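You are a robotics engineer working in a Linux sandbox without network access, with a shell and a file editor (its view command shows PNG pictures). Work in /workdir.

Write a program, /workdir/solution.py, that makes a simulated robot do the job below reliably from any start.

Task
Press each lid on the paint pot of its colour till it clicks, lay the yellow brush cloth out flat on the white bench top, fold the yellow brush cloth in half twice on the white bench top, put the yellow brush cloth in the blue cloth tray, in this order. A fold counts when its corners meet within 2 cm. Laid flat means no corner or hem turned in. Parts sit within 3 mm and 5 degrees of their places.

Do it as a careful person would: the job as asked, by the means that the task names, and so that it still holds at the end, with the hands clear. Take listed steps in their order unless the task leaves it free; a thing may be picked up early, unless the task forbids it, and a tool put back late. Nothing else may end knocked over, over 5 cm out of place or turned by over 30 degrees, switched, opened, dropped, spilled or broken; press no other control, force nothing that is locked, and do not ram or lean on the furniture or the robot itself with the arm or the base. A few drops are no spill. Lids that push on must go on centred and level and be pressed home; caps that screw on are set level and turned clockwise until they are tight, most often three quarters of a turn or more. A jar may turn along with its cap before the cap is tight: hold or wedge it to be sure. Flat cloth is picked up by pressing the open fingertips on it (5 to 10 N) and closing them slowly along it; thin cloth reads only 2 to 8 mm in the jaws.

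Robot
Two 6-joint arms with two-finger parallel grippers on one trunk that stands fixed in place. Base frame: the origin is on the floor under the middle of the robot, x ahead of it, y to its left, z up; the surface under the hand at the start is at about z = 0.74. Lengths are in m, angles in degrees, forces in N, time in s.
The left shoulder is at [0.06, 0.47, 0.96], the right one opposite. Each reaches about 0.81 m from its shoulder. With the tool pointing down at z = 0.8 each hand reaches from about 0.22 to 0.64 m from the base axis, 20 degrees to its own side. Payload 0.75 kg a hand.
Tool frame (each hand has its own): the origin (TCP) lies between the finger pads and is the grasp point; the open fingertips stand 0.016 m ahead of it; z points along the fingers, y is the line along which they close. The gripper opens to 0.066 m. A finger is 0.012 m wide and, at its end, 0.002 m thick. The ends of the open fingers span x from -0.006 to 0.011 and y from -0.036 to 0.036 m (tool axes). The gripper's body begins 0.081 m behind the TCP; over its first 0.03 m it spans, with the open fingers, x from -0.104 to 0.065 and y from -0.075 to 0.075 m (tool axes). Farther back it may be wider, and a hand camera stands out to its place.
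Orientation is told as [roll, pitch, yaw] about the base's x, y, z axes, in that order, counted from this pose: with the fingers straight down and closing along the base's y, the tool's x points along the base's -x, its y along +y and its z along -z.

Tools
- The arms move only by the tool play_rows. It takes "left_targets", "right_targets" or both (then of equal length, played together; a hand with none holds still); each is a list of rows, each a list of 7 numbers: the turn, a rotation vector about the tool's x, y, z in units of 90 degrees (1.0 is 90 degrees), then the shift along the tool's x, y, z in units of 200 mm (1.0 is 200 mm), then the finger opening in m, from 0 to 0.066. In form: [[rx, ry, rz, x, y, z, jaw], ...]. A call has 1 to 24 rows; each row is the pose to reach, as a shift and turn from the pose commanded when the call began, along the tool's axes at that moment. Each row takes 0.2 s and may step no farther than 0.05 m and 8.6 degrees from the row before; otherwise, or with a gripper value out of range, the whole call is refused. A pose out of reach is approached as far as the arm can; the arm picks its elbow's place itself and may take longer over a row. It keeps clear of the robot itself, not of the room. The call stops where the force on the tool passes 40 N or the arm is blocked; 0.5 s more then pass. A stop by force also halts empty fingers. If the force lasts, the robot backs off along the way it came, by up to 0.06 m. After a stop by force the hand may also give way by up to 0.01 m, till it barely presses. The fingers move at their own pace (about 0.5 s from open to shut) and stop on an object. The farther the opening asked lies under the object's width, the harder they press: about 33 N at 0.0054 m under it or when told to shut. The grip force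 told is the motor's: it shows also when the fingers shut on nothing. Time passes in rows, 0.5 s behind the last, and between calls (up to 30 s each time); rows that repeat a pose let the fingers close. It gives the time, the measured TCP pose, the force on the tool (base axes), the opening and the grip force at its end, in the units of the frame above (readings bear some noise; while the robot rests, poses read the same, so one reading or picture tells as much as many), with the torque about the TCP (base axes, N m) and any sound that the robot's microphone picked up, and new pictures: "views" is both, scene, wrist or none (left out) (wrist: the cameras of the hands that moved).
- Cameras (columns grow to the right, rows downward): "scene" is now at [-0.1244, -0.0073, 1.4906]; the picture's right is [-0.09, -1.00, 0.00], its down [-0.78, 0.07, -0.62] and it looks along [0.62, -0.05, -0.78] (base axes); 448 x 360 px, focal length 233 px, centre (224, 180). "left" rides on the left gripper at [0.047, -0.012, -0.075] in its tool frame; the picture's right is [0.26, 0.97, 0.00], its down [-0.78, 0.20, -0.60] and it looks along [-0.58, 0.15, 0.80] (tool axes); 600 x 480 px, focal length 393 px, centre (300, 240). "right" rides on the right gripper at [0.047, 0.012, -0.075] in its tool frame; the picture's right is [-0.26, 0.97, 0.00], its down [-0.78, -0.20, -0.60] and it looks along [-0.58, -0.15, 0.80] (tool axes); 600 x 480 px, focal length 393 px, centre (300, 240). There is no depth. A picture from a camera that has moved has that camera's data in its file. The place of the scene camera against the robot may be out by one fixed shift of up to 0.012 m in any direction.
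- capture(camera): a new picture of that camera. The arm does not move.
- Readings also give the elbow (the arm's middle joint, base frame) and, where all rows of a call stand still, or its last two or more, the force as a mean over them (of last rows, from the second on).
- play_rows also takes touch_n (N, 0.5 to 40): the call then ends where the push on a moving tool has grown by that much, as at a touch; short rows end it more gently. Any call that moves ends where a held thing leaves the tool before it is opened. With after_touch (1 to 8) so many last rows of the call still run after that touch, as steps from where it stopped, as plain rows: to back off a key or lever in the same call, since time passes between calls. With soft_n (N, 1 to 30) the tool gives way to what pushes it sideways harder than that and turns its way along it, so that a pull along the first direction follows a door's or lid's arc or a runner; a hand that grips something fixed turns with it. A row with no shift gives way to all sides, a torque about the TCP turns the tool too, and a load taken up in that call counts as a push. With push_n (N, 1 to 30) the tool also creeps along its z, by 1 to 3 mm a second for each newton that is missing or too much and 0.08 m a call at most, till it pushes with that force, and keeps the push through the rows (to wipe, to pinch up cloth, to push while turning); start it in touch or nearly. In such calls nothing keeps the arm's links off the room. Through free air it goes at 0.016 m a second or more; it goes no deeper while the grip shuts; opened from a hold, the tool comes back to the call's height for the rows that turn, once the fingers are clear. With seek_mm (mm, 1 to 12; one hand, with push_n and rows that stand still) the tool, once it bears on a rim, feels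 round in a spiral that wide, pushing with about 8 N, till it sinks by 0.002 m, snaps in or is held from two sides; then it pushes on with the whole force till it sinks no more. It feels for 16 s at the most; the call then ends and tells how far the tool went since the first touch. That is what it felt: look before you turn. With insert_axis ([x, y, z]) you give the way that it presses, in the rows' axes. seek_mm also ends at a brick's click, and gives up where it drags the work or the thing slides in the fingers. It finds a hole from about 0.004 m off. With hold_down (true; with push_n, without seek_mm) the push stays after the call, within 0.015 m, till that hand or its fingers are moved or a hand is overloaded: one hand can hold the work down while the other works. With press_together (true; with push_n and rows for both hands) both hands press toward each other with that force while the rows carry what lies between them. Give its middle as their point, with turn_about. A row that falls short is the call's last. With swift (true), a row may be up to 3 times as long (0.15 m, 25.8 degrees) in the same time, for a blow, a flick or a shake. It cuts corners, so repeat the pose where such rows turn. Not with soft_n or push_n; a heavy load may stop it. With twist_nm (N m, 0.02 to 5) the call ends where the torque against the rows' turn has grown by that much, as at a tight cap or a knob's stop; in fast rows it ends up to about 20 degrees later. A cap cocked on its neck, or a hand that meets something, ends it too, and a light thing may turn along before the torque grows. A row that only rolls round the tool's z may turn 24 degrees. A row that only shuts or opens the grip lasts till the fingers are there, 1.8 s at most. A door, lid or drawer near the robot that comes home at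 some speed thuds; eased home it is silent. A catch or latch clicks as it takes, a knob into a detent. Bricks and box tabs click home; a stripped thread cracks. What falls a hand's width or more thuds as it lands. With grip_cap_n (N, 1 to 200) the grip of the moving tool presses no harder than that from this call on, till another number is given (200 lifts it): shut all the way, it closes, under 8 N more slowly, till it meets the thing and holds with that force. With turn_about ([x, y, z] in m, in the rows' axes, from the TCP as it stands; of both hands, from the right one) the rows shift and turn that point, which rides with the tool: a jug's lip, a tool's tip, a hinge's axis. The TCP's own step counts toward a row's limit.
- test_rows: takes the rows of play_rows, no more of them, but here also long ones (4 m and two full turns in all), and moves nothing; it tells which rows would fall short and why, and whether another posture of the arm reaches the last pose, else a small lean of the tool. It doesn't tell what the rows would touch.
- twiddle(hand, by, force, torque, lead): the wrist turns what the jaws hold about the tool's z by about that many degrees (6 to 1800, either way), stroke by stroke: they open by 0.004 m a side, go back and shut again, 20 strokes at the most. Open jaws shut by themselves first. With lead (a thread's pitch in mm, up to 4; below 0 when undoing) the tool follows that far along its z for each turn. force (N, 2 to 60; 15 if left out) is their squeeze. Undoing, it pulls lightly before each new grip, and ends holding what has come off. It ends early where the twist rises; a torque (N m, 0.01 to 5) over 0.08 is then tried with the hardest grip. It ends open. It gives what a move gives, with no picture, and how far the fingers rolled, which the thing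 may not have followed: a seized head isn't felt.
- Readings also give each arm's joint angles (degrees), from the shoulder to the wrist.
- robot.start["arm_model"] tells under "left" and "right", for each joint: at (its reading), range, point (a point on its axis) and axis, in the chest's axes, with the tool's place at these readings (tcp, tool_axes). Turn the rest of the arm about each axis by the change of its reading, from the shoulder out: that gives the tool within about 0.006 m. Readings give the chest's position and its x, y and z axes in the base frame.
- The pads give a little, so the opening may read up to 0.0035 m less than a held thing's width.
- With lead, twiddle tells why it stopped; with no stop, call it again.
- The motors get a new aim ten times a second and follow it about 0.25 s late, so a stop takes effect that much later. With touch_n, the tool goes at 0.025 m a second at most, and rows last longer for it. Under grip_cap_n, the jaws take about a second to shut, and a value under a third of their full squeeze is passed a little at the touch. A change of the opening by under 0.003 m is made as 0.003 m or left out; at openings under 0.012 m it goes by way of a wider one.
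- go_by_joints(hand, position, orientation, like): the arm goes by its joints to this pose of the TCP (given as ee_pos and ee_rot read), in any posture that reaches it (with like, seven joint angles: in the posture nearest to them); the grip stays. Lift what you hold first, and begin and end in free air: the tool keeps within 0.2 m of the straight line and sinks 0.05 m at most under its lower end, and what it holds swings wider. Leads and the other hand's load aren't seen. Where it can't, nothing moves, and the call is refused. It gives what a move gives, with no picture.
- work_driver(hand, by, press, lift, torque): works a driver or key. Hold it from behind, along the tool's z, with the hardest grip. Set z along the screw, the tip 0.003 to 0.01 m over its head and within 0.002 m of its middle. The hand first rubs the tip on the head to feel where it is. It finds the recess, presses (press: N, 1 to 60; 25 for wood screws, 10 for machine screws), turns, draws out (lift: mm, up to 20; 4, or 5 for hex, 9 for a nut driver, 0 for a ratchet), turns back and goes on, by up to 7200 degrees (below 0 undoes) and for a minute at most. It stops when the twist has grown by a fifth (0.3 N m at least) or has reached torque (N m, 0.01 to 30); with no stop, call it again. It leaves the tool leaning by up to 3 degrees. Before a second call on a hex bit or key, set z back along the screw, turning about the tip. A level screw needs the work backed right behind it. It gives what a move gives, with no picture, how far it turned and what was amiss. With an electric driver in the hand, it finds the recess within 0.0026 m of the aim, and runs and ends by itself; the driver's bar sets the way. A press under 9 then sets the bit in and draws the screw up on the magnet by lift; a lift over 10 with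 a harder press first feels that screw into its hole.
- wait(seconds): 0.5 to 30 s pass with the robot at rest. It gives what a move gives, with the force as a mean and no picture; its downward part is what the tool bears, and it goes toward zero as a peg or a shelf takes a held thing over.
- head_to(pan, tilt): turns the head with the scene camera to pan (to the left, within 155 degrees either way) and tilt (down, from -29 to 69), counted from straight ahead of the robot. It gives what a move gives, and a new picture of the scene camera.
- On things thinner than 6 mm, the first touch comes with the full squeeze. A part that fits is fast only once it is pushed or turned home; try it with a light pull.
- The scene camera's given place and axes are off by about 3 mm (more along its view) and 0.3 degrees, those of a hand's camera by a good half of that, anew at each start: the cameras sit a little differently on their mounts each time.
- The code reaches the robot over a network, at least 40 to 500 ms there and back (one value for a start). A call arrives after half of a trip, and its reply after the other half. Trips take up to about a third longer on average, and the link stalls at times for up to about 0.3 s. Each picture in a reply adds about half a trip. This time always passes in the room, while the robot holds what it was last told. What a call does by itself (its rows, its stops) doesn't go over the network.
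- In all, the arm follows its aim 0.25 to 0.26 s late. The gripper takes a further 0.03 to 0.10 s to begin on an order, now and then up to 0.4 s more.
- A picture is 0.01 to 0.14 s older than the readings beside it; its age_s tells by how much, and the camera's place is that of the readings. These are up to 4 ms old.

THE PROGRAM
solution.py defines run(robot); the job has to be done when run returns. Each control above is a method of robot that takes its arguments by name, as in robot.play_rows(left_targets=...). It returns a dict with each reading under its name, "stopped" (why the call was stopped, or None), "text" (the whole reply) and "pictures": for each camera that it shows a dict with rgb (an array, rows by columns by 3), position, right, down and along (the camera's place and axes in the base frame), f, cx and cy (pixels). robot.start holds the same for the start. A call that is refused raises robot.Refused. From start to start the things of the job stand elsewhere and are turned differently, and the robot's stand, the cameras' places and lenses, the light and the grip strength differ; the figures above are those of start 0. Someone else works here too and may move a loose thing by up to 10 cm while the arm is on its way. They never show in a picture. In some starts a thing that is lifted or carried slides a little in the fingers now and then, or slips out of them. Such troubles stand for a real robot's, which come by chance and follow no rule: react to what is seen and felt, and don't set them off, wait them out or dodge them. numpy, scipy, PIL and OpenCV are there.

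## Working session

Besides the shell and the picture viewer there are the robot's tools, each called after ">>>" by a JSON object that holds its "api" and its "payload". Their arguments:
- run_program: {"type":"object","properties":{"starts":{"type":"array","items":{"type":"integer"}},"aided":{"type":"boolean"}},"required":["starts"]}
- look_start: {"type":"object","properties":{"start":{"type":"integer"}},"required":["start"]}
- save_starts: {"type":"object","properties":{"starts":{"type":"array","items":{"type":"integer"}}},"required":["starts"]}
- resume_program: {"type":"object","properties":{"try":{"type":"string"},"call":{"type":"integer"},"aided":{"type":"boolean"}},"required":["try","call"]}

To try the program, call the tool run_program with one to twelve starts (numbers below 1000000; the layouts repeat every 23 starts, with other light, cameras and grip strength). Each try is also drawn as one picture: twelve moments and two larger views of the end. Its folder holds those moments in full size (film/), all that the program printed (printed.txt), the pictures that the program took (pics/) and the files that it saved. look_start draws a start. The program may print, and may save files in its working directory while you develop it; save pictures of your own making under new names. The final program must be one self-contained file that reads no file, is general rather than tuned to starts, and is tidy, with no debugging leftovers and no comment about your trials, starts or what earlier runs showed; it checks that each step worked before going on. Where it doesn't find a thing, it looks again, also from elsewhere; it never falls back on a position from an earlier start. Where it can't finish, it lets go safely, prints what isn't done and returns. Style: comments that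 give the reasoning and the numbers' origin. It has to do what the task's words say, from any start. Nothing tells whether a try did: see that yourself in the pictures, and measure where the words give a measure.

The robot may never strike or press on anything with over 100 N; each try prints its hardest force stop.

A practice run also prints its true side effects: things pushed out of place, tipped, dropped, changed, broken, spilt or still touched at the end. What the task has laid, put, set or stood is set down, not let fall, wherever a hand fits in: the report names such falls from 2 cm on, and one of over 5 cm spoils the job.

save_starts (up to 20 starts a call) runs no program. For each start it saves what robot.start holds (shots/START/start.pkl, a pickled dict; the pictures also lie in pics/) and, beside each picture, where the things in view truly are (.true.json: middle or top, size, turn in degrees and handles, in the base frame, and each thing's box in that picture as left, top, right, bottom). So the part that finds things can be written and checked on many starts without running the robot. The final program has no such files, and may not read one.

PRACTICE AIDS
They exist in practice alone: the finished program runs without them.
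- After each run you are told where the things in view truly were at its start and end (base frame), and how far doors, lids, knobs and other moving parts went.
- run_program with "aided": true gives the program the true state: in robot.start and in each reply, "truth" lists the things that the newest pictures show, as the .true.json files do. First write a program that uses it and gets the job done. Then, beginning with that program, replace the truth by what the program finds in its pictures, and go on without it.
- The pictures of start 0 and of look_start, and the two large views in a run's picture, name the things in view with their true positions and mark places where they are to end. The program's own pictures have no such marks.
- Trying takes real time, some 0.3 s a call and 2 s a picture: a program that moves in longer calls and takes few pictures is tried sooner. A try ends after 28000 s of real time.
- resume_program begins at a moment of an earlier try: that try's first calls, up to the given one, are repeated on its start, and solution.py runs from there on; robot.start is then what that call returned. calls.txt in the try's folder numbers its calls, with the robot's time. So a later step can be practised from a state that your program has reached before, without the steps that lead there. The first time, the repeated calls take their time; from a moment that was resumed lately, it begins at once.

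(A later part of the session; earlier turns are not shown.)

View /workdir/dev/a.png

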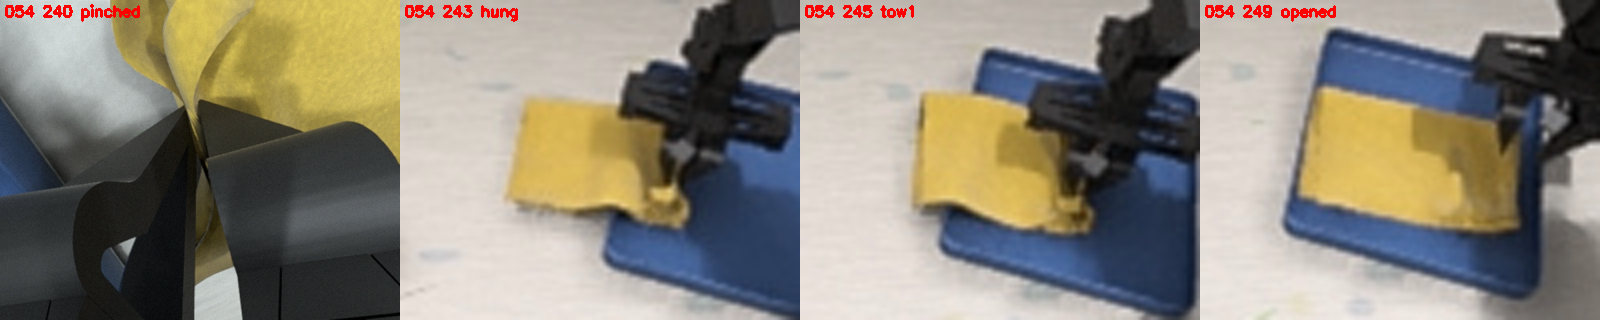

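```bash
cd /workdir && wc -l src/*.py && cat src/80_fold.py
```

```text
   200 src/00_head.py
   359 src/10_arm.py
   145 src/20_calib.py
   185 src/30_round.py
   208 src/40_lids.py
    94 src/50_see.py
    84 src/52_outline.py
   166 src/55_hold.py
   157 src/57_room.py
   222 src/60_unfold.py
   168 src/70_flat.py
   206 src/80_fold.py
    48 src/90_run.py
  2242 total


# ---------------------------------------------------------------- folding, and into the tray

FOLD_EDGE = 0.28   # x of the first fold
INSET = 0.02       # from a corner to the fingers; a longer end flops over
K_INSET = 0.035    # the same where all four corners meet, which should stay free of the fingers' crease
SWEEP_JAW = 0.036  # opening that frees a doubled edge
# For so many layers: how far inside the edge the inner and the outer fingertip land, so that the cloth between
# them doubles up cleanly, and the force that pins them all. An edge of four would ride up a finger outside it.
PINS = {1: (0.042, -0.012, 12.0), 2: (0.045, -0.012, 20.0), 4: (0.068, 0.008, 20.0)}


def take_edge(rig, edges, layers, lean=0):
    """At each of {arm: (point of an edge, way into the cloth)} one fingertip pins the cloth, and the other
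    shoves the edge up against the first. That takes all layers, and a known length."""
    thickness = min(0.0012 * (layers - 1), 0.002)   # the step between the fingertips, less what the wrist gives
    length, outer, force = PINS[layers]
    for pin in length + np.array([0, -0.005, 0.004]):
        opening, holds = pin - outer, {}
        for arm, (point, inward) in edges.items():
            position, axes = grip_along(arm, point + (pin - opening / 2) * inward, inward, leans=range(lean, 45, 5))
            holds[arm] = position + thickness / 2 * UP, turn(thickness / opening * np.cross(inward, UP)) @ axes
        pinch(rig, holds, force, opening, {arm: inward for arm, (_, inward) in edges.items()})
        # Jaws that stay wide on a single layer have jammed on cloth that lies across them, and would lose it.
        if all(holding(arm, 0.001) and arm.width < (0.007 if layers == 1 else 0.017) for arm in edges):
            return pin
        rig.move({arm: [Way(*holds[arm], opening)] for arm in edges}, speed=0.06)
    raise Setback("an edge escapes the fingers")


def between(arm, first, second, share):
    """The axes this share of the way from those of one pose to those of another."""
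    numbers = (1 - share) * arm.as_numbers(*first, 0, 0) + share * arm.as_numbers(*second, 0, 0)
    return turn(numbers[3:6]) @ turn(numbers[6] * UP) @ FINGERS_DOWN


def lay_edge(rig, places, path):
    """Carry the held edge to {arm: (point, axes)}, by a path of (share of the way, height)."""
    ways = {}
    for arm, (point, axes) in places.items():
        start, end = arm.aimed, (on_bench(point, axes), axes)
        ways[arm] = [Way(at_height(start[0] + share * (end[0] - start[0]), end[0][2] + height),
                         between(arm, start, end, share)) for share, height in path]
    rig.move(ways, speed=0.08)
    rig.settle(*places, within=0.002)
    still_held(*places)


def rear_finger(arm, point, axes, way, height):
    """The waypoint that has the rear one of the opened fingertips `height` over `point`, slanted like a chisel."""
    axes = arm.leaned_to_reach(point + (SWEEP_JAW / 2 + 0.01) * way, turn(np.radians(12) * np.cross(way, UP)) @ axes)
    if axes is None:
        raise Setback("the cloth is out of reach")
    forward = axes[:, 1] * np.sign(axes[:, 1] @ way)
    return Way(on_bench(point, axes) + SWEEP_JAW / 2 * forward + (height - 0.001) * UP, axes, SWEEP_JAW)


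def roll_out(rig, places, way, layers):
    """Let go of a carried edge. It is curled back on itself, so the finger behind it stays low and rolls it out."""
    height = layers * LAYER + 0.003

    def sweep(*distances, **options):
        rig.move({arm: [rear_finger(arm, point + distance * way, axes, way, height) for distance in distances]
                  for arm, (point, axes) in places.items()}, speed=0.04, **options)
    sweep(0.0)
    rig.settle(*places)
    sweep(0.03, 0.05)
    rig.move({arm: [Way(arm.aimed[0] + 0.04 * UP)] for arm in places}, speed=0.08)


def iron(rig, places, way, layers):
    """The cloth keeps a crease, and a corner that was pinched stands up. So at each of {arm: (corner, axes)}
    the shut fingertips stroke along the side hem onto the corner, and press it flat."""
    ways = {}
    for arm, (corner, axes) in places.items():
        path = [Way(on_bench(corner - back * way, axes) + (layers * LAYER + height) * UP, axes, 0.004)
                for back, height in ((0.042, 0.04), (0.042, 0.008), (0.025, 0.003), (0.011, 0.001), (0.011, -0.002))]
        ways[arm] = path + [Way(push=-5 * UP), Way(push=0 * UP), Way(path[-1].position + 0.05 * UP)]
    rig.move({arm: path[:1] for arm, path in ways.items()}, speed=0.1)
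    rig.settle(*places)
    rig.move({arm: path[1:] for arm, path in ways.items()}, speed=0.04)


def far_corners(rig, lane):
    """With the near hem lifted, each hand sees the far corner of the other side past its shut fingers."""
    rig.wait()
    corners = {}
    for arm in rig.arms:
        guess = np.array([FOLD_EDGE + LONG / 2, lane + arm.sign * SHORT / 2, BENCH_Z])
        window = (abs(PLAN.everywhere() - guess) < 0.075).all(-1)
        points = spots(largest(cloth_plan([rig.look(rig.other(arm))], lead=0.2)[0] & window))
        if len(points) < 100:
            raise Setback("a corner isn't where it was")
        corners[arm] = tip_of(points, unit(AHEAD + arm.sign * LEFT))[0] + 0.003 * (AHEAD + arm.sign * LEFT)
    return corners


def take_hem(rig, outline, layers, insets):
    """Take the near edge by both ends. Returns the length that is doubled up, and the hands' stance."""
    along = unit(outline.corner(-1, 1) - outline.corner(-1, -1))
    points = {arm: outline.corner(-1, arm.sign) - arm.sign * inset * along for arm, inset in zip(rig.arms, insets)}
    apart = norm(points[rig.left] - points[rig.right])
    lean = int(np.interp(apart, [0.12, 0.17, 0.2], [30, 20, 15]))   # keeps the hands' bodies 1 cm apart
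    pin = take_edge(rig, {arm: (point, np.cross(along, UP)) for arm, point in points.items()}, layers, lean)
    return pin, apart, lean


def facing_along(stance, way):
    return turned(stance, turn(np.radians(bearing(way)) * UP))


def lay_hem(rig, middle, way, stance, path, layers, pin, insets):
    """Carry the held edge over, so that the fingers are on either side of `middle`, let go of it,
    and iron the corners that lie {arm: inset} beside the fingers."""
    places = {arm: (middle + offset, axes) for arm, (offset, axes) in facing_along(stance, way).items()}
    lay_edge(rig, places, path)
    roll_out(rig, places, way, layers)
    iron(rig, {arm: (places[arm][0] + pin * way + arm.sign * (inset - 0.004) * np.cross(UP, way), places[arm][1])
               for arm, inset in insets.items()}, way, layers)


def fold_first(rig, outline, lane):
    """Fold the near end onto the far one. Returns the new outline."""
    pin, apart, lean = take_hem(rig, outline, 1, (INSET, INSET))
    # Lifting the hem this high draws the far one in to where the packet is to end.
    lead(rig, *(([FOLD_EDGE + ahead, lane, BENCH_Z + height], abreast(rig, apart, inward))
                for ahead, height, inward in ((0.005, 0.07, 15), (-0.005, 0.145, 20), (-0.007, 0.24, 28))), speed=0.08)
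    corners = far_corners(rig, lane)
    far, way = (corners[rig.left] + corners[rig.right]) / 2, np.cross(unit(corners[rig.left] - corners[rig.right]), UP)
    # The hem goes over low, so that the fold forms behind its place and is rolled forward. One that
    # forms ahead of it stays there and leaves the top too long.
    lead(rig, (far - (LONG / 2 + 0.01) * way + 0.15 * UP, facing_along(abreast(rig, apart, 20), way)), speed=0.08)
    lay_hem(rig, far - (pin - 0.01) * way + 0.003 * np.cross(UP, way), way, abreast(rig, apart, lean),
            [(0.17, 0.12), (0.47, 0.098), (0.75, 0.058), (0.91, 0.025), (1, 0.007)], 2, pin, dict.fromkeys(rig.arms, INSET))
    return look_at_cloth(rig, lane)


def check_fold(outline, size, seams):
    """A top layer that is 2 cm too long or too short makes the packet 1 cm longer, and one that is turned back shows."""
    excess = outline.size - size
    if excess.max() > 0.0065 or excess.min() < -0.01 or outline.seams() > seams:
        raise Setback("the corners of a fold don't meet")


def twirl(rig, stations):
    """Slide and turn the packet under the open fingertips of the right hand, through stations of (middle, angle)."""
    arm = rig.right
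    park(rig, rig.left)
    for yaw in (0, -20, 90, -90):
        path = [next(grips(arm, middle, [yaw + angle]), None) for middle, angle in stations]
        if all(path):
            return drag(rig, {arm: path}, 6.0, OPEN)
    raise Setback("the cloth is out of reach")


def turn_half_fold(rig, outline, room):
    """Turn the packet to the right, which brings a short edge to the hands. It ends as far left as there is
    room and 3 degrees short of a quarter turn, for the left hand's reach. Returns the new outline."""
    stations = []
    for share, angle in zip(np.linspace(0, 1, 7), np.linspace(outline.yaw, -87, 7)):
        reach = abs(np.array([heading(angle), heading(angle + 90)]).T) @ outline.size / 2
        goal = np.array([NEAR_EDGE - 0.005 + reach[0], min(room.left - 0.012 + 0.008 * share, 0.095) - reach[1], BENCH_Z])
        stations.append((outline.middle + min(3 * share, 1) * (goal - outline.middle), angle))
    twirl(rig, stations)
    return look_at_cloth(rig, room.lane)


def fold_second(rig, outline, lane):
    """Fold the near edge onto the far one once more, minding the right end, where the four corners meet."""
    pin, apart, lean = take_hem(rig, outline, 2, (0.022, K_INSET))
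    along = unit(outline.corner(1, 1) - outline.corner(1, -1))
    way = np.cross(along, UP)
    middle = outline.corner(1, -1) + (K_INSET + apart / 2 + 0.003) * along - (pin + 0.005) * way
    lay_hem(rig, middle, way, abreast(rig, apart, lean),
            [(0.1, 0.045), (0.3, 0.085), (0.52, 0.1), (0.75, 0.08), (0.93, 0.045), (1, 0.012)], 4, pin, {rig.right: K_INSET})
    return look_at_cloth(rig, lane)


def turn_to_tray(rig, outline, room):
    """Turn the packet half round, so that its first fold lies 5 cm from the tray's end. Returns the new outline."""
    room.clear(rig)
    tray = room.tray
    goal = tray.middle - (TRAY_SIZE[1] / 2 + 0.05 + LONG / 4) * heading(tray.yaw)
    twirl(rig, [(outline.middle, outline.yaw), *((goal, angle) for angle in np.linspace(outline.yaw, tray.yaw + 270, 7))])
    return look_at_cloth(rig, goal[1])


def put_in_tray(rig, outline, tray):
    """Tow the packet over the rim by its first fold. Towed across its second fold, or hung in the air, that
    fold would roll and the layers slide on each other. Returns its outline in the tray."""
    arm, way, out = rig.right, heading(tray.yaw), -outline.across
    park(rig, rig.left)
    aside = 0.007 * np.cross(UP, way)   # the second fold drags a little more than the open side
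    pin = take_edge(rig, {arm: ((outline.meetings[-1, -1] + outline.meetings[1, -1]) / 2 + aside, -out)}, 4)
    axes = turn(np.radians(20) * np.cross(UP, way)) @ turn(np.cross(out, way)) @ arm.aimed[1]   # the fingers trail
    rim, end = tray.middle - TRAY_SIZE[1] / 2 * way + aside, tray.middle + (LONG / 4 - pin + 0.016) * way + aside
    # The front corners droop by up to 4 cm, and would catch on the rim and be folded under.
    path = [(rim - 0.05 * way, TRAY_RIM + 0.052), (rim + 0.01 * way, TRAY_RIM + 0.052), (rim + 0.06 * way, TRAY_RIM + 0.02),
            (end - 0.04 * way, TRAY_RIM + 0.01), (end, TRAY_FLOOR + 0.012)]
    rig.move({arm: [Way(at_height(point, height), axes) for point, height in path]}, speed=0.06)
    still_held(arm)
    # The rear finger stays where it is as the jaws open.
    rig.move({arm: [Way(arm.aimed[0] + 0.008 * way, jaw=0.03), Way(arm.aimed[0] + 0.008 * way + 0.06 * UP)]}, speed=0.04)
    tray.look(rig)
    return Outline(joint_plan(tray.pictures, rig.look()), tray.pictures)
```

```bash
cd /workdir && cat src/90_run.py && cat dev/x31.py && cat dev/T.py && cat dev/x34.py
```

```text
# ---------------------------------------------------------------- the job

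STEPS = ("lids pressed on the pots", "cloth laid flat", "cloth folded twice", "cloth put in the tray")
TIME_LIMIT = 3000   # s; one go at the cloth takes about 400


def do_cloth(rig, room, done):
    """Whatever goes wrong with the cloth, the remedy is to spread it out afresh."""
    for attempt in itertools.count():
        layered = len(done) > 1
        del done[1:]
        try:
            room.clear(rig)
            outline = spread(rig, room, attempt, layered)
            done.append(STEPS[1])
            outline = fold_first(rig, outline, room.lane)
            check_fold(outline, (LONG / 2 - 0.002, SHORT + 0.002), 80)
            outline = fold_second(rig, turn_half_fold(rig, outline, room), room.lane)
            check_fold(outline, (SHORT / 2 + 0.002, LONG / 2), 400)
            done.append(STEPS[2])
            put_in_tray(rig, turn_to_tray(rig, outline, room), room.tray)
            return done.append(STEPS[3])
        except Setback:
            if rig.reply["t"] > TIME_LIMIT or attempt == 20:
                raise
            put_down(rig, room.lane)


def run(robot):
    rig, room, done = Rig(robot), None, []
    try:
        calibrate(rig)
        lids, pots, pictures = uncover_pots(rig)
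        close_pots(rig, lids, pots)
        done.append(STEPS[0])
        room = Room(pots, board_edge(rig, pictures))
        do_cloth(rig, room, done)
    except (Setback, robot.Refused) as trouble:
        print(f"Not done: {', '.join(STEPS[len(done):])} ({trouble}).")
    put_down(rig, room.lane if room else 0.0)
    if room:
        try:
            room.restore(rig)
        except (Setback, robot.Refused) as trouble:
            print(f"Not done: strip and tray slid back to their places ({trouble}).")
        put_down(rig, room.lane)
trace('')
def again(rig):
    room=truth_room(rig); o=look_at_cloth(rig,room.lane); t=PX.truth['cloth tray']
    room.tray=Tray.__new__(Tray); room.tray.middle=np.array(t['top']); room.tray.yaw=wrap(t['yaw']-90+30,180)-30; room.tray.home=room.tray.middle,room.tray.yaw
    F.update(I=list(np.argsort(own()[:,2]+[.02,.002,.001,0])),stage=2); say(F['I']); return room,o
def frame(o):
    """long axis from K toward the first fold, and the way from fold 2 to the open side"""
    k=own().mean(0)-o.middle; ax=[heading(o.yaw),heading(o.yaw+90)]; i=int(np.argmax(o.size)); lg,sh=ax[i],ax[1-i]
    lg=-lg*np.sign(k@lg); sh=sh*np.sign(k@sh); F['rot']=bearing(lg)+90; return lg,sh
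def edge(rig,arm,point,inward):
    pin,th=T['pin'],T['th']; opening=pin+T.get('out',.012)
    position,axes=grip_along(arm,point+(pin-opening/2)*inward,inward); o0=own()
    pinch(rig,{arm:(position+th/2*UP,turn(th/opening*np.cross(inward,UP))@axes)},T['force'],opening,{arm:inward}); note('pinched',[arm])
    say('   moved',*[mm(v)[:2] for v in (own()-o0)[F['I']]]); return axes
def main(robot):
    rig=resumed(robot); room,o=again(rig); tray=room.tray; arm=rig.right; lg,sh=frame(o); note('begin',look=False); say(T)
    way=heading(tray.yaw-90); turnby=wrap(bearing(way)-bearing(lg))
    if abs(turnby)>20:
        goal=tray.middle-(TRAY_SIZE[0]/2+.04+LONG/4)*way
        twirl(rig,list(zip(np.linspace(o.middle,goal,5),np.linspace(-turnby/2,turnby/2,5)))); park(rig,arm); say('READY'); o=look_at_cloth(rig,room.lane); lg,sh=frame(o); note('twirled',look=False)
    axes=edge(rig,arm,o.middle+max(o.size)/2*lg+T['aside']*sh,-lg)
    if arm.width<T.get('least',.006): return
    s=arm.aimed[0]; side=np.cross(UP,way); end=tray.middle+(.112-.04-T.get('less',0))*way+T['aside']*sh; h=TRAY_RIM+T['h']
    ax=turn(np.radians(T['tilt'])*np.cross(UP,way))@axes
    rim=end-((end-tray.middle)@way+.116)*way; say('to rim',mm((rim-s)@way))
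    rig.move({arm:[Way(at_height(rim-.05*way,h),ax),Way(at_height(rim+.015*way,h)),Way(at_height(rim+.05*way,TRAY_FLOOR+.01),axes)]},speed=.06); note('hung')
    rig.move({arm:[Way(at_height(rim+.05*way,TRAY_FLOOR+.003)),Way(push=-T['press']*UP),Way(at_height(rim+.12*way,TRAY_FLOOR+.003))]},speed=.06); note('tow1')
    rig.move({arm:[Way(at_height(end,TRAY_FLOOR+.003)),Way(push=0*UP)]},speed=.06); note('tow2'); say(round(arm.width*1000,1),'tray',PX.truth['cloth tray']['top'])
    rig.move({arm:[Way(arm.aimed[0]+.008*way,jaw=.03),Way(arm.aimed[0]+.008*way+.06*UP)]},speed=.04); note('opened')

T=dict(pin=.05,th=.0036,force=20,aside=.018,h=.026,tilt=20,least=.001,less=0.01,press=5)
trace('')
_pu=pick_up
def pick_up(rig,outline,room,n):
    a=_pu(rig,outline,room,n); say('PICK',n,'share %.2f'%outline.share,'w %.1f'%(a.width*1000)); return a
_hw=hanging_widths
def hanging_widths(rig,lane):
    PX.tag='hanging'; w=_hw(rig,lane); PX.tag=''; o=own(); k=np.argsort(o[:,2])
    say('HUNG roll',F.get('roll'),'min %.0f med %.0f'%(w.min()*1000,np.median(w)*1000),'bot %.0f'%(norm(o[k[0]]-o[k[1]])*1000),'dx %.0f'%(1000*(o[k[:2]][np.argmax(o[k[:2],1]),0]-o[k[:2]][np.argmin(o[k[:2],1]),0])),'w',[round(a.width*1000,1) for a in rig.arms]); return w
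_po=pull_open
def pull_open(rig,lane,roll):
    F['roll']=roll; return _po(rig,lane,roll)
_iron=iron
def iron(rig,places,way,layers):
    note('rolled'); _iron(rig,places,way,layers)
def passes(*a):
    try: check_fold(*a); say('CHECK ok')
    except Setback: pass
def main(robot):
    CAP[0]=2700
    rig=Rig(robot); k=layout(); cycle=0; layered=False
    if k in(0,1,2,5,6,9,11,12,14,15,16,22): quick_calibrate(rig); room=truth_room(rig)
    else:
        calibrate(rig); say('CALIBRATED'); lids,pots,pictures=uncover_pots(rig); say('FOUND',list(lids),list(pots)); close_pots(rig,lids,pots); say('LIDS')
        room=Room(pots,board_edge(rig,pictures)); say('ROOM',room.board,room.strip_end)
    for attempt in range(20):
        try:
            was,layered=layered,False
            room.clear(rig); o=spread(rig,room,attempt,was); layered=True
            cycle+=1; say('VARIANT',k)
            o=fold_first(rig,o,room.lane); passes(o,(LONG/2-.002,SHORT+.002),80)
            if F['flat']>.03: raise Setback('bad fold 1')
            o=turn_half_fold(rig,o,room)
            o=fold_second(rig,o,room.lane); passes(o,(SHORT/2+.002,LONG/2),400)
            if F['flat']>.06: raise Setback('bad fold 2')
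            o=turn_to_tray(rig,o,room); close_up(rig,o,'bench')
            o=put_in_tray(rig,o,room.tray); say('INTRAY',(o.size*1000).round(),'yaw %.0f'%o.yaw,'inside %.3f'%room.tray.inside(o.points).min(),'seams',o.seams()); close_up(rig,o,'tray')
            if k in(3,4,8,20,21): room.restore(rig); note('restored'); put_down(rig,room.lane); say('RESTORED'); return
        except Setback: pass
        except robot.Refused as e: say('REFUSED',e)
        except (KeyError,ValueError,IndexError,TypeError) as e: say('Error',traceback.format_exc()[-600:])
        put_down(rig,room.lane)
```

```bash
cd /workdir && cat src/00_head.py src/10_arm.py
```

```text
"""Lids on the paint pots; brush cloth spread, folded twice and put in its tray."""
import itertools
import re
from contextlib import suppress

import cv2
import numpy as np
from scipy import ndimage

BENCH_Z = 0.74    # height of the bench top, from the robot's description
TIP = 0.016       # the fingertips stand this far ahead of the TCP
OPEN = 0.066      # widest opening of the jaws
UP = np.array([0.0, 0.0, 1.0])
FINGERS_DOWN = np.diag([-1.0, 1.0, -1.0])   # tool axes at roll = pitch = yaw = 0


class Setback(Exception):
    """An attempt at a step has failed; the message says why."""


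# ---------------------------------------------------------------- geometry

def norm(v):
    return np.linalg.norm(v, axis=-1)


def unit(v):
    v = np.asarray(v, float)
    return v / np.maximum(norm(v), 1e-12)[..., None]


def turn(vector):
    """Rotation matrix of a rotation vector (radians)."""
    return cv2.Rodrigues(np.asarray(vector, float))[0]


def turn_vector(matrix):
    """Rotation vector of a matrix; unlike OpenCV's it is exact for tiny angles too."""
    skew = (matrix - matrix.T)[[2, 0, 1], [1, 2, 0]] / 2
    sine, cosine = norm(skew), (np.trace(matrix) - 1) / 2
    if cosine < -0.99:
        return cv2.Rodrigues(matrix)[0].ravel()
    return skew if sine < 1e-9 else skew * np.arctan2(sine, cosine) / sine


def heading(degrees):
    """Level unit vector at this angle from the base's x."""
    return np.array([np.cos(np.radians(degrees)), np.sin(np.radians(degrees)), 0.0])


def bearing(v):
    return float(np.degrees(np.arctan2(v[1], v[0])))


def wrap(degrees, period=360):
    return (degrees + period / 2) % period - period / 2


def at_height(point, z):
    return np.array([point[0], point[1], z])


def tool_axes(yaw=0.0, tilt=0.0, toward=0.0):
    """Fingers down, closing across the bearing `yaw` (the way the hand's camera
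    looks), then leaned by `tilt` so that they point out to the bearing `toward`."""
    return turn(np.radians(tilt) * heading(toward - 90)) @ turn(np.radians(yaw) * UP) @ FINGERS_DOWN


def lean_and_yaw(axes):
    """Split tool axes into the level rotation vector that leans the fingers, and the yaw."""
    across = np.cross(-UP, axes[:, 2])
    lean = unit(across) * np.arctan2(norm(across), -axes[2, 2])
    return lean, bearing(-(turn(-lean) @ axes)[:, 0])


def axes_from_reading(angles):
    roll, pitch, yaw = np.radians(angles)
    return turn([0, 0, yaw]) @ turn([0, pitch, 0]) @ turn([roll, 0, 0]) @ FINGERS_DOWN


def reading_from_axes(axes):
    m = axes @ FINGERS_DOWN
    return np.degrees([np.arctan2(m[2, 1], m[2, 2]), -np.arcsin(m[2, 0]), np.arctan2(m[1, 0], m[0, 0])])


def blur(image, sigma):
    return cv2.GaussianBlur(image, (0, 0), sigma)


def disc(radius):
    size = 2 * int(round(radius)) + 1
    return cv2.getStructuringElement(cv2.MORPH_ELLIPSE, (size, size))


def grow(mask, radius):
    return cv2.dilate(mask.astype(np.uint8), disc(radius)) > 0


def shrink(mask, radius):
    return cv2.erode(mask.astype(np.uint8), disc(radius)) > 0


class Grid:
    """A plan of the bench: rows run along x, columns along y, `step` metres apart."""

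    def __init__(self, x0, x1, y0, y1, step):
        self.origin, self.step = np.array([x0, y0]), step
        self.shape = (int((x1 - x0) / step), int((y1 - y0) / step))

    def cells(self, points):
        """(column, row) of points."""
        return ((np.asarray(points)[..., :2] - self.origin) / self.step)[..., ::-1]

    def points(self, cells, z=BENCH_Z):
        xy = np.asarray(cells, float)[..., ::-1] * self.step + self.origin
        return np.concatenate([xy, np.full(xy.shape[:-1] + (1,), z)], -1)

    def everywhere(self, z=BENCH_Z):
        return self.points(np.indices(self.shape)[::-1].transpose(1, 2, 0), z)

    def read(self, image, points, outside=0.0):
        cells = self.cells(points)
        return ndimage.map_coordinates(np.asarray(image, np.float32), [cells[..., 1], cells[..., 0]],
                                       order=1, cval=outside)


def once(method):
    """Keep what a method without arguments returns."""
    def kept(self):
        known = self.__dict__.setdefault("known", {})
        if method not in known:
            known[method] = method(self)
        return known[method]
    return kept


class Picture:
    """A picture with its camera's place and axes (right, down, along) in the base frame."""

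    def __init__(self, data, arm=None):
        self.rgb = np.asarray(data["rgb"])
        self.focal = data["f"]
        self.centre = np.array([data["cx"], data["cy"]]) - 0.5
        self.told = (np.array(data["position"], float), np.array([data["right"], data["down"], data["along"]]).T)
        self.position, self.axes = self.told
        self.arm = arm
        if arm is not None:
            self.joints, self.width = arm.q.copy(), arm.width
            self.correct(arm.error)

    def correct(self, error):
        """Move a hand camera from where it was read to where it is, given the arm's errors."""
        read_tcp, read_axes = self.arm.forward(self.joints)
        self.tip, self.tool = self.arm.true_pose(self.joints, error)
        self.position = self.tip + self.tool @ (read_axes.T @ (self.told[0] - read_tcp) + error[11:14] - TIP * UP)
        self.axes = self.tool @ turn(error[14:17]) @ read_axes.T @ self.told[1]

    def pixels(self, points):
        local = (points - self.position) @ self.axes
        return local[..., :2] / np.maximum(local[..., 2:], 1e-3) * self.focal + self.centre

    def rays(self, pixels):
        flat = (np.asarray(pixels, float) - self.centre) / self.focal
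        return np.concatenate([flat, np.ones(flat.shape[:-1] + (1,))], -1) @ self.axes.T

    def on_level(self, pixels, z=BENCH_Z):
        """Where the rays through these pixels meet the height z."""
        rays = self.rays(pixels)
        return self.position + rays * (z - self.position[2]) / np.minimum(rays[..., 2:], -1e-3)

    def from_above(self, image, grid, z=BENCH_Z):
        """`image` (of this picture's size) as a plan of the level z; 0 where it shows nothing."""
        pixels = self.pixels(grid.everywhere(z)).astype(np.float32)
        return cv2.remap(np.asarray(image, np.float32), pixels.clip(-9, 9999), None, cv2.INTER_LINEAR)

    @once
    def smooth(self):
        return blur(self.rgb.astype(np.float32), 0.7)

    @once
    def hidden(self):
        """1 where the hand's own open fingers are in the way."""
        if self.arm is None or self.width < OPEN / 2:
            return np.zeros(self.rgb.shape[:2], np.float32)
        return self.arm.fingers.astype(np.float32)

    @once
    def balanced(self):
        """Colours as shares of the bench's white, which takes out exposure and colour cast.
        The bench fills the brightest part of every picture that is used."""
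        image = self.rgb.astype(np.float32)
        least = blur(image, 1.5).min(2)
        low, high = np.percentile(least, [80, 97])
        return image / image[(least >= low) & (least <= high)].mean(0).clip(1)

    def tinted(self):
        """Colours freed of the camera's cast alone; this also serves where no bench is in view."""
        if self.arm is None:
            return self.balanced()
        return self.rgb.astype(np.float32) / self.arm.white


# ---------------------------------------------------------------- the arms

JOINTS = [0, 1, 3, 4, 5, 6]   # of the seven that are listed, the third doesn't move
UPPER_ARM, FOREARM, HAND = 0.306, 0.3, 0.2   # lengths from arm_model; the hand's is wrist to TCP
# Corners of the gripper's body from the fingertips, in tool axes, as described.
BODY = np.array([[x, y, -0.081 - TIP] for x in (-0.104, 0.065) for y in (-0.075, 0.075)])
# The hand as balls (x, y, z from the fingertips in tool axes, radius), taken from pictures of it:
# fingers, their rail, the camera, the box opposite, and the wrist.
BALLS = np.array([[0, 0, -0.035, 0.028], [0.003, 0, -0.07, 0.04], [0, -0.055, -0.105, 0.028], [0, 0.055, -0.105, 0.028],
                  [0.052, 0, -0.1, 0.018], [-0.085, 0, -0.135, 0.033], [-0.01, 0, -0.13, 0.04], [0, 0, -0.18, 0.035],
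                  [0, 0, -0.225, 0.04]])
ROBOT_FRONT, ROBOT_FRONT_TOP = 0.185, 0.94   # test_rows keeps those corners ahead of this x, up to this z
# How the soft joints answer, measured as command minus reading on the resting arm:
STIFFNESS = np.array([43.0, 265.0, 227.0, 10.0, 37.0, 10.4])   # N m per radian
FRICTION = np.radians([0.24, 0.65, 0.44, 0.0, 0.08, 0.3])      # lag behind the last movement
SAG = np.radians([0.0, 2.36, 1.7, 0.0, 6.0, 0.0])              # per metre of the hand's lever
# Spread of the errors in the readings: six joint zeros, shift (3) and lean (2) of the
# arm's foot, shift (3) and turn (3) of the camera on its mount. They follow the
# description: tool 2 to 6 degrees and some mm off, cameras about 2 mm and 0.2 degrees.
ERROR_SPREAD = np.r_[np.radians([1.5, 0.7, 0.9, 4, 3, 4]), 0.005, 0.005, 0.003, np.radians([0.3, 0.3]),
                     [0.0015] * 3, np.radians([0.2] * 3)]


def balls(position, axes):
    return position + BALLS[:, :3] @ axes.T


def gap(first, second):
    """The room between two hands at these poses."""
    return (norm(balls(*first)[:, None] - balls(*second)) - BALLS[:, 3] - BALLS[:, 3:]).min()


class Arm:
    """One arm's kinematics and state. Joint vectors are motor readings in radians;
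    poses are true ones, of the point between the fingertips, unless they come from forward()."""

    def __init__(self, side, start):
        model, chest = start["arm_model"][side], np.array(start["chest position"])
        self.side = side
        self.sign = 1 if side == "left" else -1
        self.at = np.radians(model["at"])[JOINTS]
        self.limits = np.radians(model["range"])[JOINTS]
        self.joint_axes = unit(np.array(model["axis"])[JOINTS])
        self.joint_points = np.array(model["point"])[JOINTS] + chest
        self.tcp = np.array(model["tcp"]) + chest
        self.tool = turn(turn_vector(np.array(model["tool_axes"]).T @ FINGERS_DOWN)) @ FINGERS_DOWN
        self.shoulder = self.joint_points[1]
        self.error = np.zeros(len(ERROR_SPREAD))
        self.read(start)
        self.aim = self.q.copy()             # joints that the arm is meant to stand at
        self.command = self.forward(self.q)  # the pose that the next rows count from
        self.jaw = OPEN                      # opening asked for
        self.push = np.zeros(3)              # force that the tool is meant to press with
        self.white = self.fingers = None     # its camera's white, and the pixels of the open fingers

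    def chain(self, q):
        """Each joint's axis and point, and the tool's pose, at joint angles q."""
        rotation, shift, axes, points = np.eye(3), np.zeros(3), [], []
        for axis, point, angle in zip(self.joint_axes, self.joint_points, q - self.at):
            axes.append(rotation @ axis)
            points.append(rotation @ point + shift)
            step = turn(axes[-1] * angle)
            rotation, shift = step @ rotation, step @ (shift - points[-1]) + points[-1]
        return np.array(axes), np.array(points), rotation @ self.tcp + shift, rotation @ self.tool

    def forward(self, q):
        return self.chain(q)[2:]

    def inverse(self, position, axes, q):
        """Joints near q that give this pose (Newton's method), or None."""
        for _ in range(25):
            joint_axes, points, tcp, tool = self.chain(q)
            miss = np.r_[position - tcp, turn_vector(axes @ tool.T)]
            if norm(miss) < 1e-5:
                return q
            jacobian = np.hstack([np.cross(joint_axes, tcp - points), joint_axes]).T
            step = np.linalg.solve(jacobian.T @ jacobian + 1e-7 * np.eye(6), jacobian.T @ miss)
            q = q + step * min(1.0, 0.6 / max(abs(step)))
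        return None

    def true_pose(self, q, error=None):
        error = self.error if error is None else error
        position, axes = self.forward(q + error[:6])
        lean = turn([error[9], error[10], 0])
        return self.shoulder + error[6:9] + lean @ (position + TIP * axes[:, 2] - self.shoulder), lean @ axes

    def joints_for(self, position, axes, near=None):
        """Readings at which the tool truly has this pose, or None if it is out of reach."""
        lean = turn([self.error[9], self.error[10], 0])
        position = self.shoulder + lean.T @ (position - self.shoulder - self.error[6:9])
        axes = lean.T @ axes
        position = position - TIP * axes[:, 2]
        wrist = position - HAND * axes[:, 2] - self.shoulder
        if norm(wrist) > UPPER_ARM + FOREARM - 0.004:
            return None
        if near is None:
            way = self.sign * bearing(wrist)
            near = np.radians([-way, 20, 80, 0, 70, wrap(self.sign * bearing(axes[:, 1]) - self.sign * 90 - way)])
        q = self.inverse(position, axes, near + self.error[:6])
        if q is None:
            return None
        q = q - self.error[:6]
        room = np.radians(2)   # left for the sag and friction allowances
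        return q if np.all((q > self.limits[:, 0] + room) & (q < self.limits[:, 1] - room)) else None

    def reaches(self, position, fingers):
        """Whether the tips can be at `position` with the fingers along these directions, short of a
        straight elbow, with the upper arm within 77 degrees of upright (its stop is at 81) and the
        wrist bent by less than 115 (its stop is at 126)."""
        wrist = position - (HAND + TIP) * fingers - self.shoulder - self.error[6:9]
        span = norm(wrist)
        bend = np.arccos(np.clip((UPPER_ARM ** 2 + span ** 2 - FOREARM ** 2) / (2 * UPPER_ARM * span), -1, 1))
        slope = np.arctan2(norm(wrist[..., :2]), wrist[..., 2])
        along = (unit(wrist[..., :2]) * fingers[..., :2]).sum(-1) * np.sin(slope + bend) + fingers[..., 2] * np.cos(slope + bend)
        return (span < 0.595) & (slope - bend < np.radians(77)) & (along > np.cos(np.radians(115)))

    def can(self, position, axes):
        """Whether the hand can take this pose, with its body clear of the robot's own, the wrist's
        roll short of its stops, and the wrist bent: rows can't lead through a straight one."""
        body = position + BODY @ axes.T
        clear = np.all((body[:, 0] > ROBOT_FRONT) | (body[:, 2] > ROBOT_FRONT_TOP))
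        rolled = abs(wrap(lean_and_yaw(axes)[1] - self.outward(position)))
        if not (clear and rolled < 150 and self.reaches(position, axes[:, 2])):
            return False
        q = self.joints_for(position, axes)
        return q is not None and q[4] > np.radians(14)

    def leaned_to_reach(self, position, axes):
        """`axes` leaned outward by the least that brings `position` within reach, or None."""
        pivot, fingers = heading(self.outward(position) - 90), axes[:, 2]
        angles = np.radians(np.arange(0, 90, 0.5))[:, None]
        leaned = (fingers * np.cos(angles) + np.cross(pivot, fingers) * np.sin(angles)
                  + pivot * (pivot @ fingers) * (1 - np.cos(angles)))
        fine = self.reaches(position, leaned)
        return turn(pivot * angles[fine.argmax()]) @ axes if fine.any() else None

    def command_for(self, q, moving=0.0, push=np.zeros(3)):
        """The pose to ask for so that the soft joints end up at q, pressing with `push`."""
        axes, points, tcp, tool = self.chain(q)
        weight = np.cross(tcp - 0.14 * tool[:, 2] - points, -UP)
        pressing = np.cross(tcp + TIP * tool[:, 2] - points, push)
        return self.forward(q - SAG * (axes * weight).sum(1) + FRICTION * moving
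                            + (axes * pressing).sum(1) / STIFFNESS)

    def as_numbers(self, position, axes, jaw, push, before=None):
        """Position (3), lean (3), yaw, jaw and push (3) in one vector that can be interpolated.
        The yaw is kept within half a turn of the arm's own bearing, as the wrist's roll is."""
        numbers = np.zeros(11) if before is None else before.copy()
        for part, value in ((slice(0, 3), position), (7, jaw), (slice(8, 11), push)):
            if value is not None:
                numbers[part] = value
        if axes is not None:
            numbers[3:6], yaw = lean_and_yaw(axes)
            numbers[6] = np.radians(self.outward(numbers) + wrap(yaw - self.outward(numbers)))
        return numbers

    def read(self, reply):
        key = self.side + "_"
        # The pose is told more finely than the joints are.
        told = np.radians(reply[key + "joint angles"])[JOINTS]
        fine = self.inverse(np.array(reply[key + "ee_pos"]), axes_from_reading(reply[key + "ee_rot"]), told)
        self.q = fine if fine is not None and max(abs(fine - told)) < 0.05 else told
        self.width = reply[key + "width"]
        self.force = np.array(reply.get(key + "mean force", reply[key + "force"]))

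    @property
    def position(self):
        return self.true_pose(self.q)[0]

    @property
    def axes(self):
        return self.true_pose(self.q)[1]

    @property
    def aimed(self):
        return self.true_pose(self.aim)

    def outward(self, point):
        """Bearing of a point as seen from the shoulder."""
        return bearing(np.asarray(point)[:2] - self.shoulder[:2])


class Way:
    """A waypoint; what is left out stays as it was."""

    def __init__(self, position=None, axes=None, jaw=None, push=None):
        self.position, self.axes, self.jaw, self.push = position, axes, jaw, push


class Rig:
    """The robot, moved and read in true base coordinates."""

    def __init__(self, robot):
        self.robot = robot
        self.left, self.right = self.arms = [Arm(side, robot.start) for side in ("left", "right")]
        self.reply = robot.start
        self.heard = ""

    def other(self, arm):
        return self.right if arm is self.left else self.left

    def take(self, reply):
        self.reply = reply
        self.heard += str(reply.get("heard", ""))
        for arm in self.arms:
            arm.read(reply)
        return reply

    def wait(self, seconds=0.5):
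        self.take(self.robot.wait(seconds=seconds))

    def look(self, arm=None):
        """A picture from this arm's camera, or from the scene camera."""
        name = arm.side if arm else "scene"
        return Picture(self.robot.capture(camera=name)["pictures"][name], arm)

    def swing(self, arm, position, axes):
        """Go by the joints, through free air. This also tells exactly what is commanded."""
        position = np.asarray(position, float)
        axes = arm.leaned_to_reach(position, axes)
        q = None if axes is None else arm.joints_for(position, axes)
        if q is None:
            raise Setback("a pose is out of reach")
        self.swing_to(arm, q, 2)

    def keep_apart(self, paths):
        """The robot lets its hands run into each other, so their paths ({arm: joints}) are checked here."""
        steps = max(map(len, paths.values()))
        poses = [[arm.aimed] + [arm.true_pose(q) for q in paths[arm]] if arm in paths else [arm.aimed] * (steps + 1)
                 for arm in self.arms]
        gaps = [gap(*pair) for pair in zip(*poses)]
        if min(gaps) < min(0.004, gaps[0] - 0.002):
            raise Setback("the hands would touch each other")

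    def swing_to(self, arm, q, halvings):
        self.keep_apart({arm: np.linspace(arm.aim, q, 20)})
        command = arm.command_for(q)
        like = np.zeros(7)
        like[JOINTS] = np.degrees(q)
        try:
            self.take(self.robot.go_by_joints(hand=arm.side, position=command[0].tolist(),
                                              orientation=reading_from_axes(command[1]).tolist(), like=like.tolist()))
        except self.robot.Refused as refusal:
            if not halvings:
                raise Setback(str(refusal)) from refusal
            # A wide arc is refused for straying from the straight line; its halves stray less.
            self.swing_to(arm, (arm.aim + q) / 2, halvings - 1)
            self.swing_to(arm, q, halvings - 1)
        arm.aim, arm.command, arm.push = q, command, np.zeros(3)

    def move(self, ways, speed=0.15, **options):
        """Lead one or both arms ({arm: [Way, ...]}) along straight lines, in step with each
        other; a hand leans outward where it must to reach."""
        rows = {arm: [] for arm in ways}
        joints = {arm: arm.aim for arm in ways}
        moving = {arm: np.zeros(6) for arm in ways}
        state = {arm: arm.as_numbers(*arm.aimed, arm.jaw, arm.push) for arm in ways}
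        for leg in zip(*ways.values()):
            goal = {arm: arm.as_numbers(way.position, way.axes, way.jaw, way.push, state[arm])
                    for arm, way in zip(ways, leg)}
            change = np.abs([goal[arm] - state[arm] for arm in ways])
            # A row lasts 0.2 s. It turns by 6 degrees and adds 3 N at most; in slow moves the
            # jaws go 6 mm a row.
            count = int(np.ceil(max(norm(change[:, :3]).max() / (0.2 * speed), norm(change[:, 3:7]).max() / 0.105,
                                    change[:, 7].max() / 0.006 * (speed < 0.1), change[:, 8:].max() / 3, 0.5)))
            for arm in ways:
                for now in np.linspace(state[arm], goal[arm], count + 1)[1:]:
                    axes = arm.leaned_to_reach(now[:3], turn(now[3:6]) @ turn(now[6] * UP) @ FINGERS_DOWN)
                    q = None if axes is None else arm.joints_for(now[:3], axes, joints[arm])
                    if q is None:
                        raise Setback("a pose is out of reach")
                    # Friction turns round within about 0.15 degrees of a joint's movement.
                    moving[arm] = np.clip(moving[arm] + (q - joints[arm]) / np.radians(0.15), -1, 1)
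                    joints[arm] = q
                    rows[arm].append((arm.command_for(q, moving[arm], now[8:]), now[7], q, now[8:]))
            state = goal
        self.keep_apart({arm: [row[2] for row in played] for arm, played in rows.items()})
        # Let the arm catch up, then drop the friction allowance, or it would creep on.
        for arm, played in rows.items():
            _, jaw, q, push = played[-1]
            played += [played[-1], (arm.command_for(q, 0.0, push), jaw, q, push)]
        self.play(rows, **options)

    def play(self, rows, **options):
        """Play rows of (commanded pose, jaw, aimed joints, push), 24 to a call."""
        while any(rows.values()):
            rows = self.within_limits(rows, 3 if options.get("swift") else 1)
            targets = {}
            for arm, played in rows.items():
                origin, frame = arm.command
                targets[arm.side + "_targets"] = [
                    [*(turn_vector(frame.T @ axes) / (np.pi / 2)).tolist(),
                     *(frame.T @ (position - origin) / 0.2).tolist(), float(np.clip(jaw, 0, OPEN))]
                    for (position, axes), jaw, _, _ in played[:24]]
            reply = self.take(self.robot.play_rows(**targets, **options))
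            # A call also ends when the fingers lose touch with something. That is no reason to
            # stay there; what they hold is told by their opening afterwards.
            lost = re.search(r"row (\d+).*left the tool", reply["stopped"] or "")
            done = int(lost[1]) if lost else 24
            for arm, played in rows.items():
                arm.command, arm.jaw, arm.aim, arm.push = played[:done][-1]
                if reply["stopped"]:
                    arm.command = arm.forward(arm.q)
            if not lost and (reply["stopped"] or "out of reach" in reply["text"]):
                for arm in rows:
                    arm.aim, arm.command, arm.push = arm.q.copy(), arm.forward(arm.q), np.zeros(3)
                raise Setback(reply["stopped"] or "an arm couldn't follow its path")
            rows = {arm: played[min(done, len(played) - bool(lost)):] for arm, played in rows.items()}

    @staticmethod
    def within_limits(rows, factor):
        """Split rows that would step farther than the 0.05 m and 8.6 degrees allowed."""
        out = {arm: [] for arm in rows}
        before = {arm: arm.command for arm in rows}
        for step in zip(*rows.values()):
            change = {arm: (row[0][0] - before[arm][0], turn_vector(before[arm][1].T @ row[0][1]))
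                      for arm, row in zip(rows, step)}
            count = int(max(max(norm(shift) / 0.049, np.degrees(norm(twist)) / 8.4)
                            for shift, twist in change.values()) / factor) + 1
            for arm, row in zip(rows, step):
                (position, axes), (shift, twist) = before[arm], change[arm]
                out[arm] += [((position + shift * k / count, axes @ turn(twist * k / count)), *row[1:])
                             for k in range(1, count + 1)]
                before[arm] = row[0]
        return out

    def go(self, arm, position=None, axes=None, jaw=None, push=None, **options):
        self.move({arm: [Way(position, axes, jaw, push)]}, **options)

    def open(self, *arms):
        """Open the jaws where they are, whatever the pose."""
        self.play({arm: [(arm.command, OPEN, arm.aim, np.zeros(3))] * 3 for arm in arms})

    def shift(self, arm, vector, **options):
        self.go(arm, arm.aimed[0] + np.asarray(vector), **options)

    def rise(self, arm, height, **options):
        if arm.aimed[0][2] < height - 0.001:
            self.go(arm, at_height(arm.aimed[0], height), **options)

    def travel(self, arm, position, axes, height, jaw=None, speed=0.15):
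        """Up to `height` at least, across, and down to `position`."""
        start = arm.aimed[0]
        self.move({arm: [Way(at_height(start, max(height, start[2]))),
                                Way(at_height(position, max(height, position[2])), axes, jaw), Way(position)]}, speed)

    def settle(self, *arms, within=0.001):
        """Nudge joints that friction has left short of their aim."""
        for _ in range(3):
            if all(norm(arm.position - arm.aimed[0]) < within for arm in arms):
                return
            rows = {}
            for arm in arms:
                moving = np.clip((arm.aim - arm.q) / np.radians(0.12), -1.15, 1.15)
                rows[arm] = [(arm.command_for(arm.aim, share * moving), arm.jaw, arm.aim, np.zeros(3))
                             for share in (1, 1, 1, 0)]
            self.play(rows)
```

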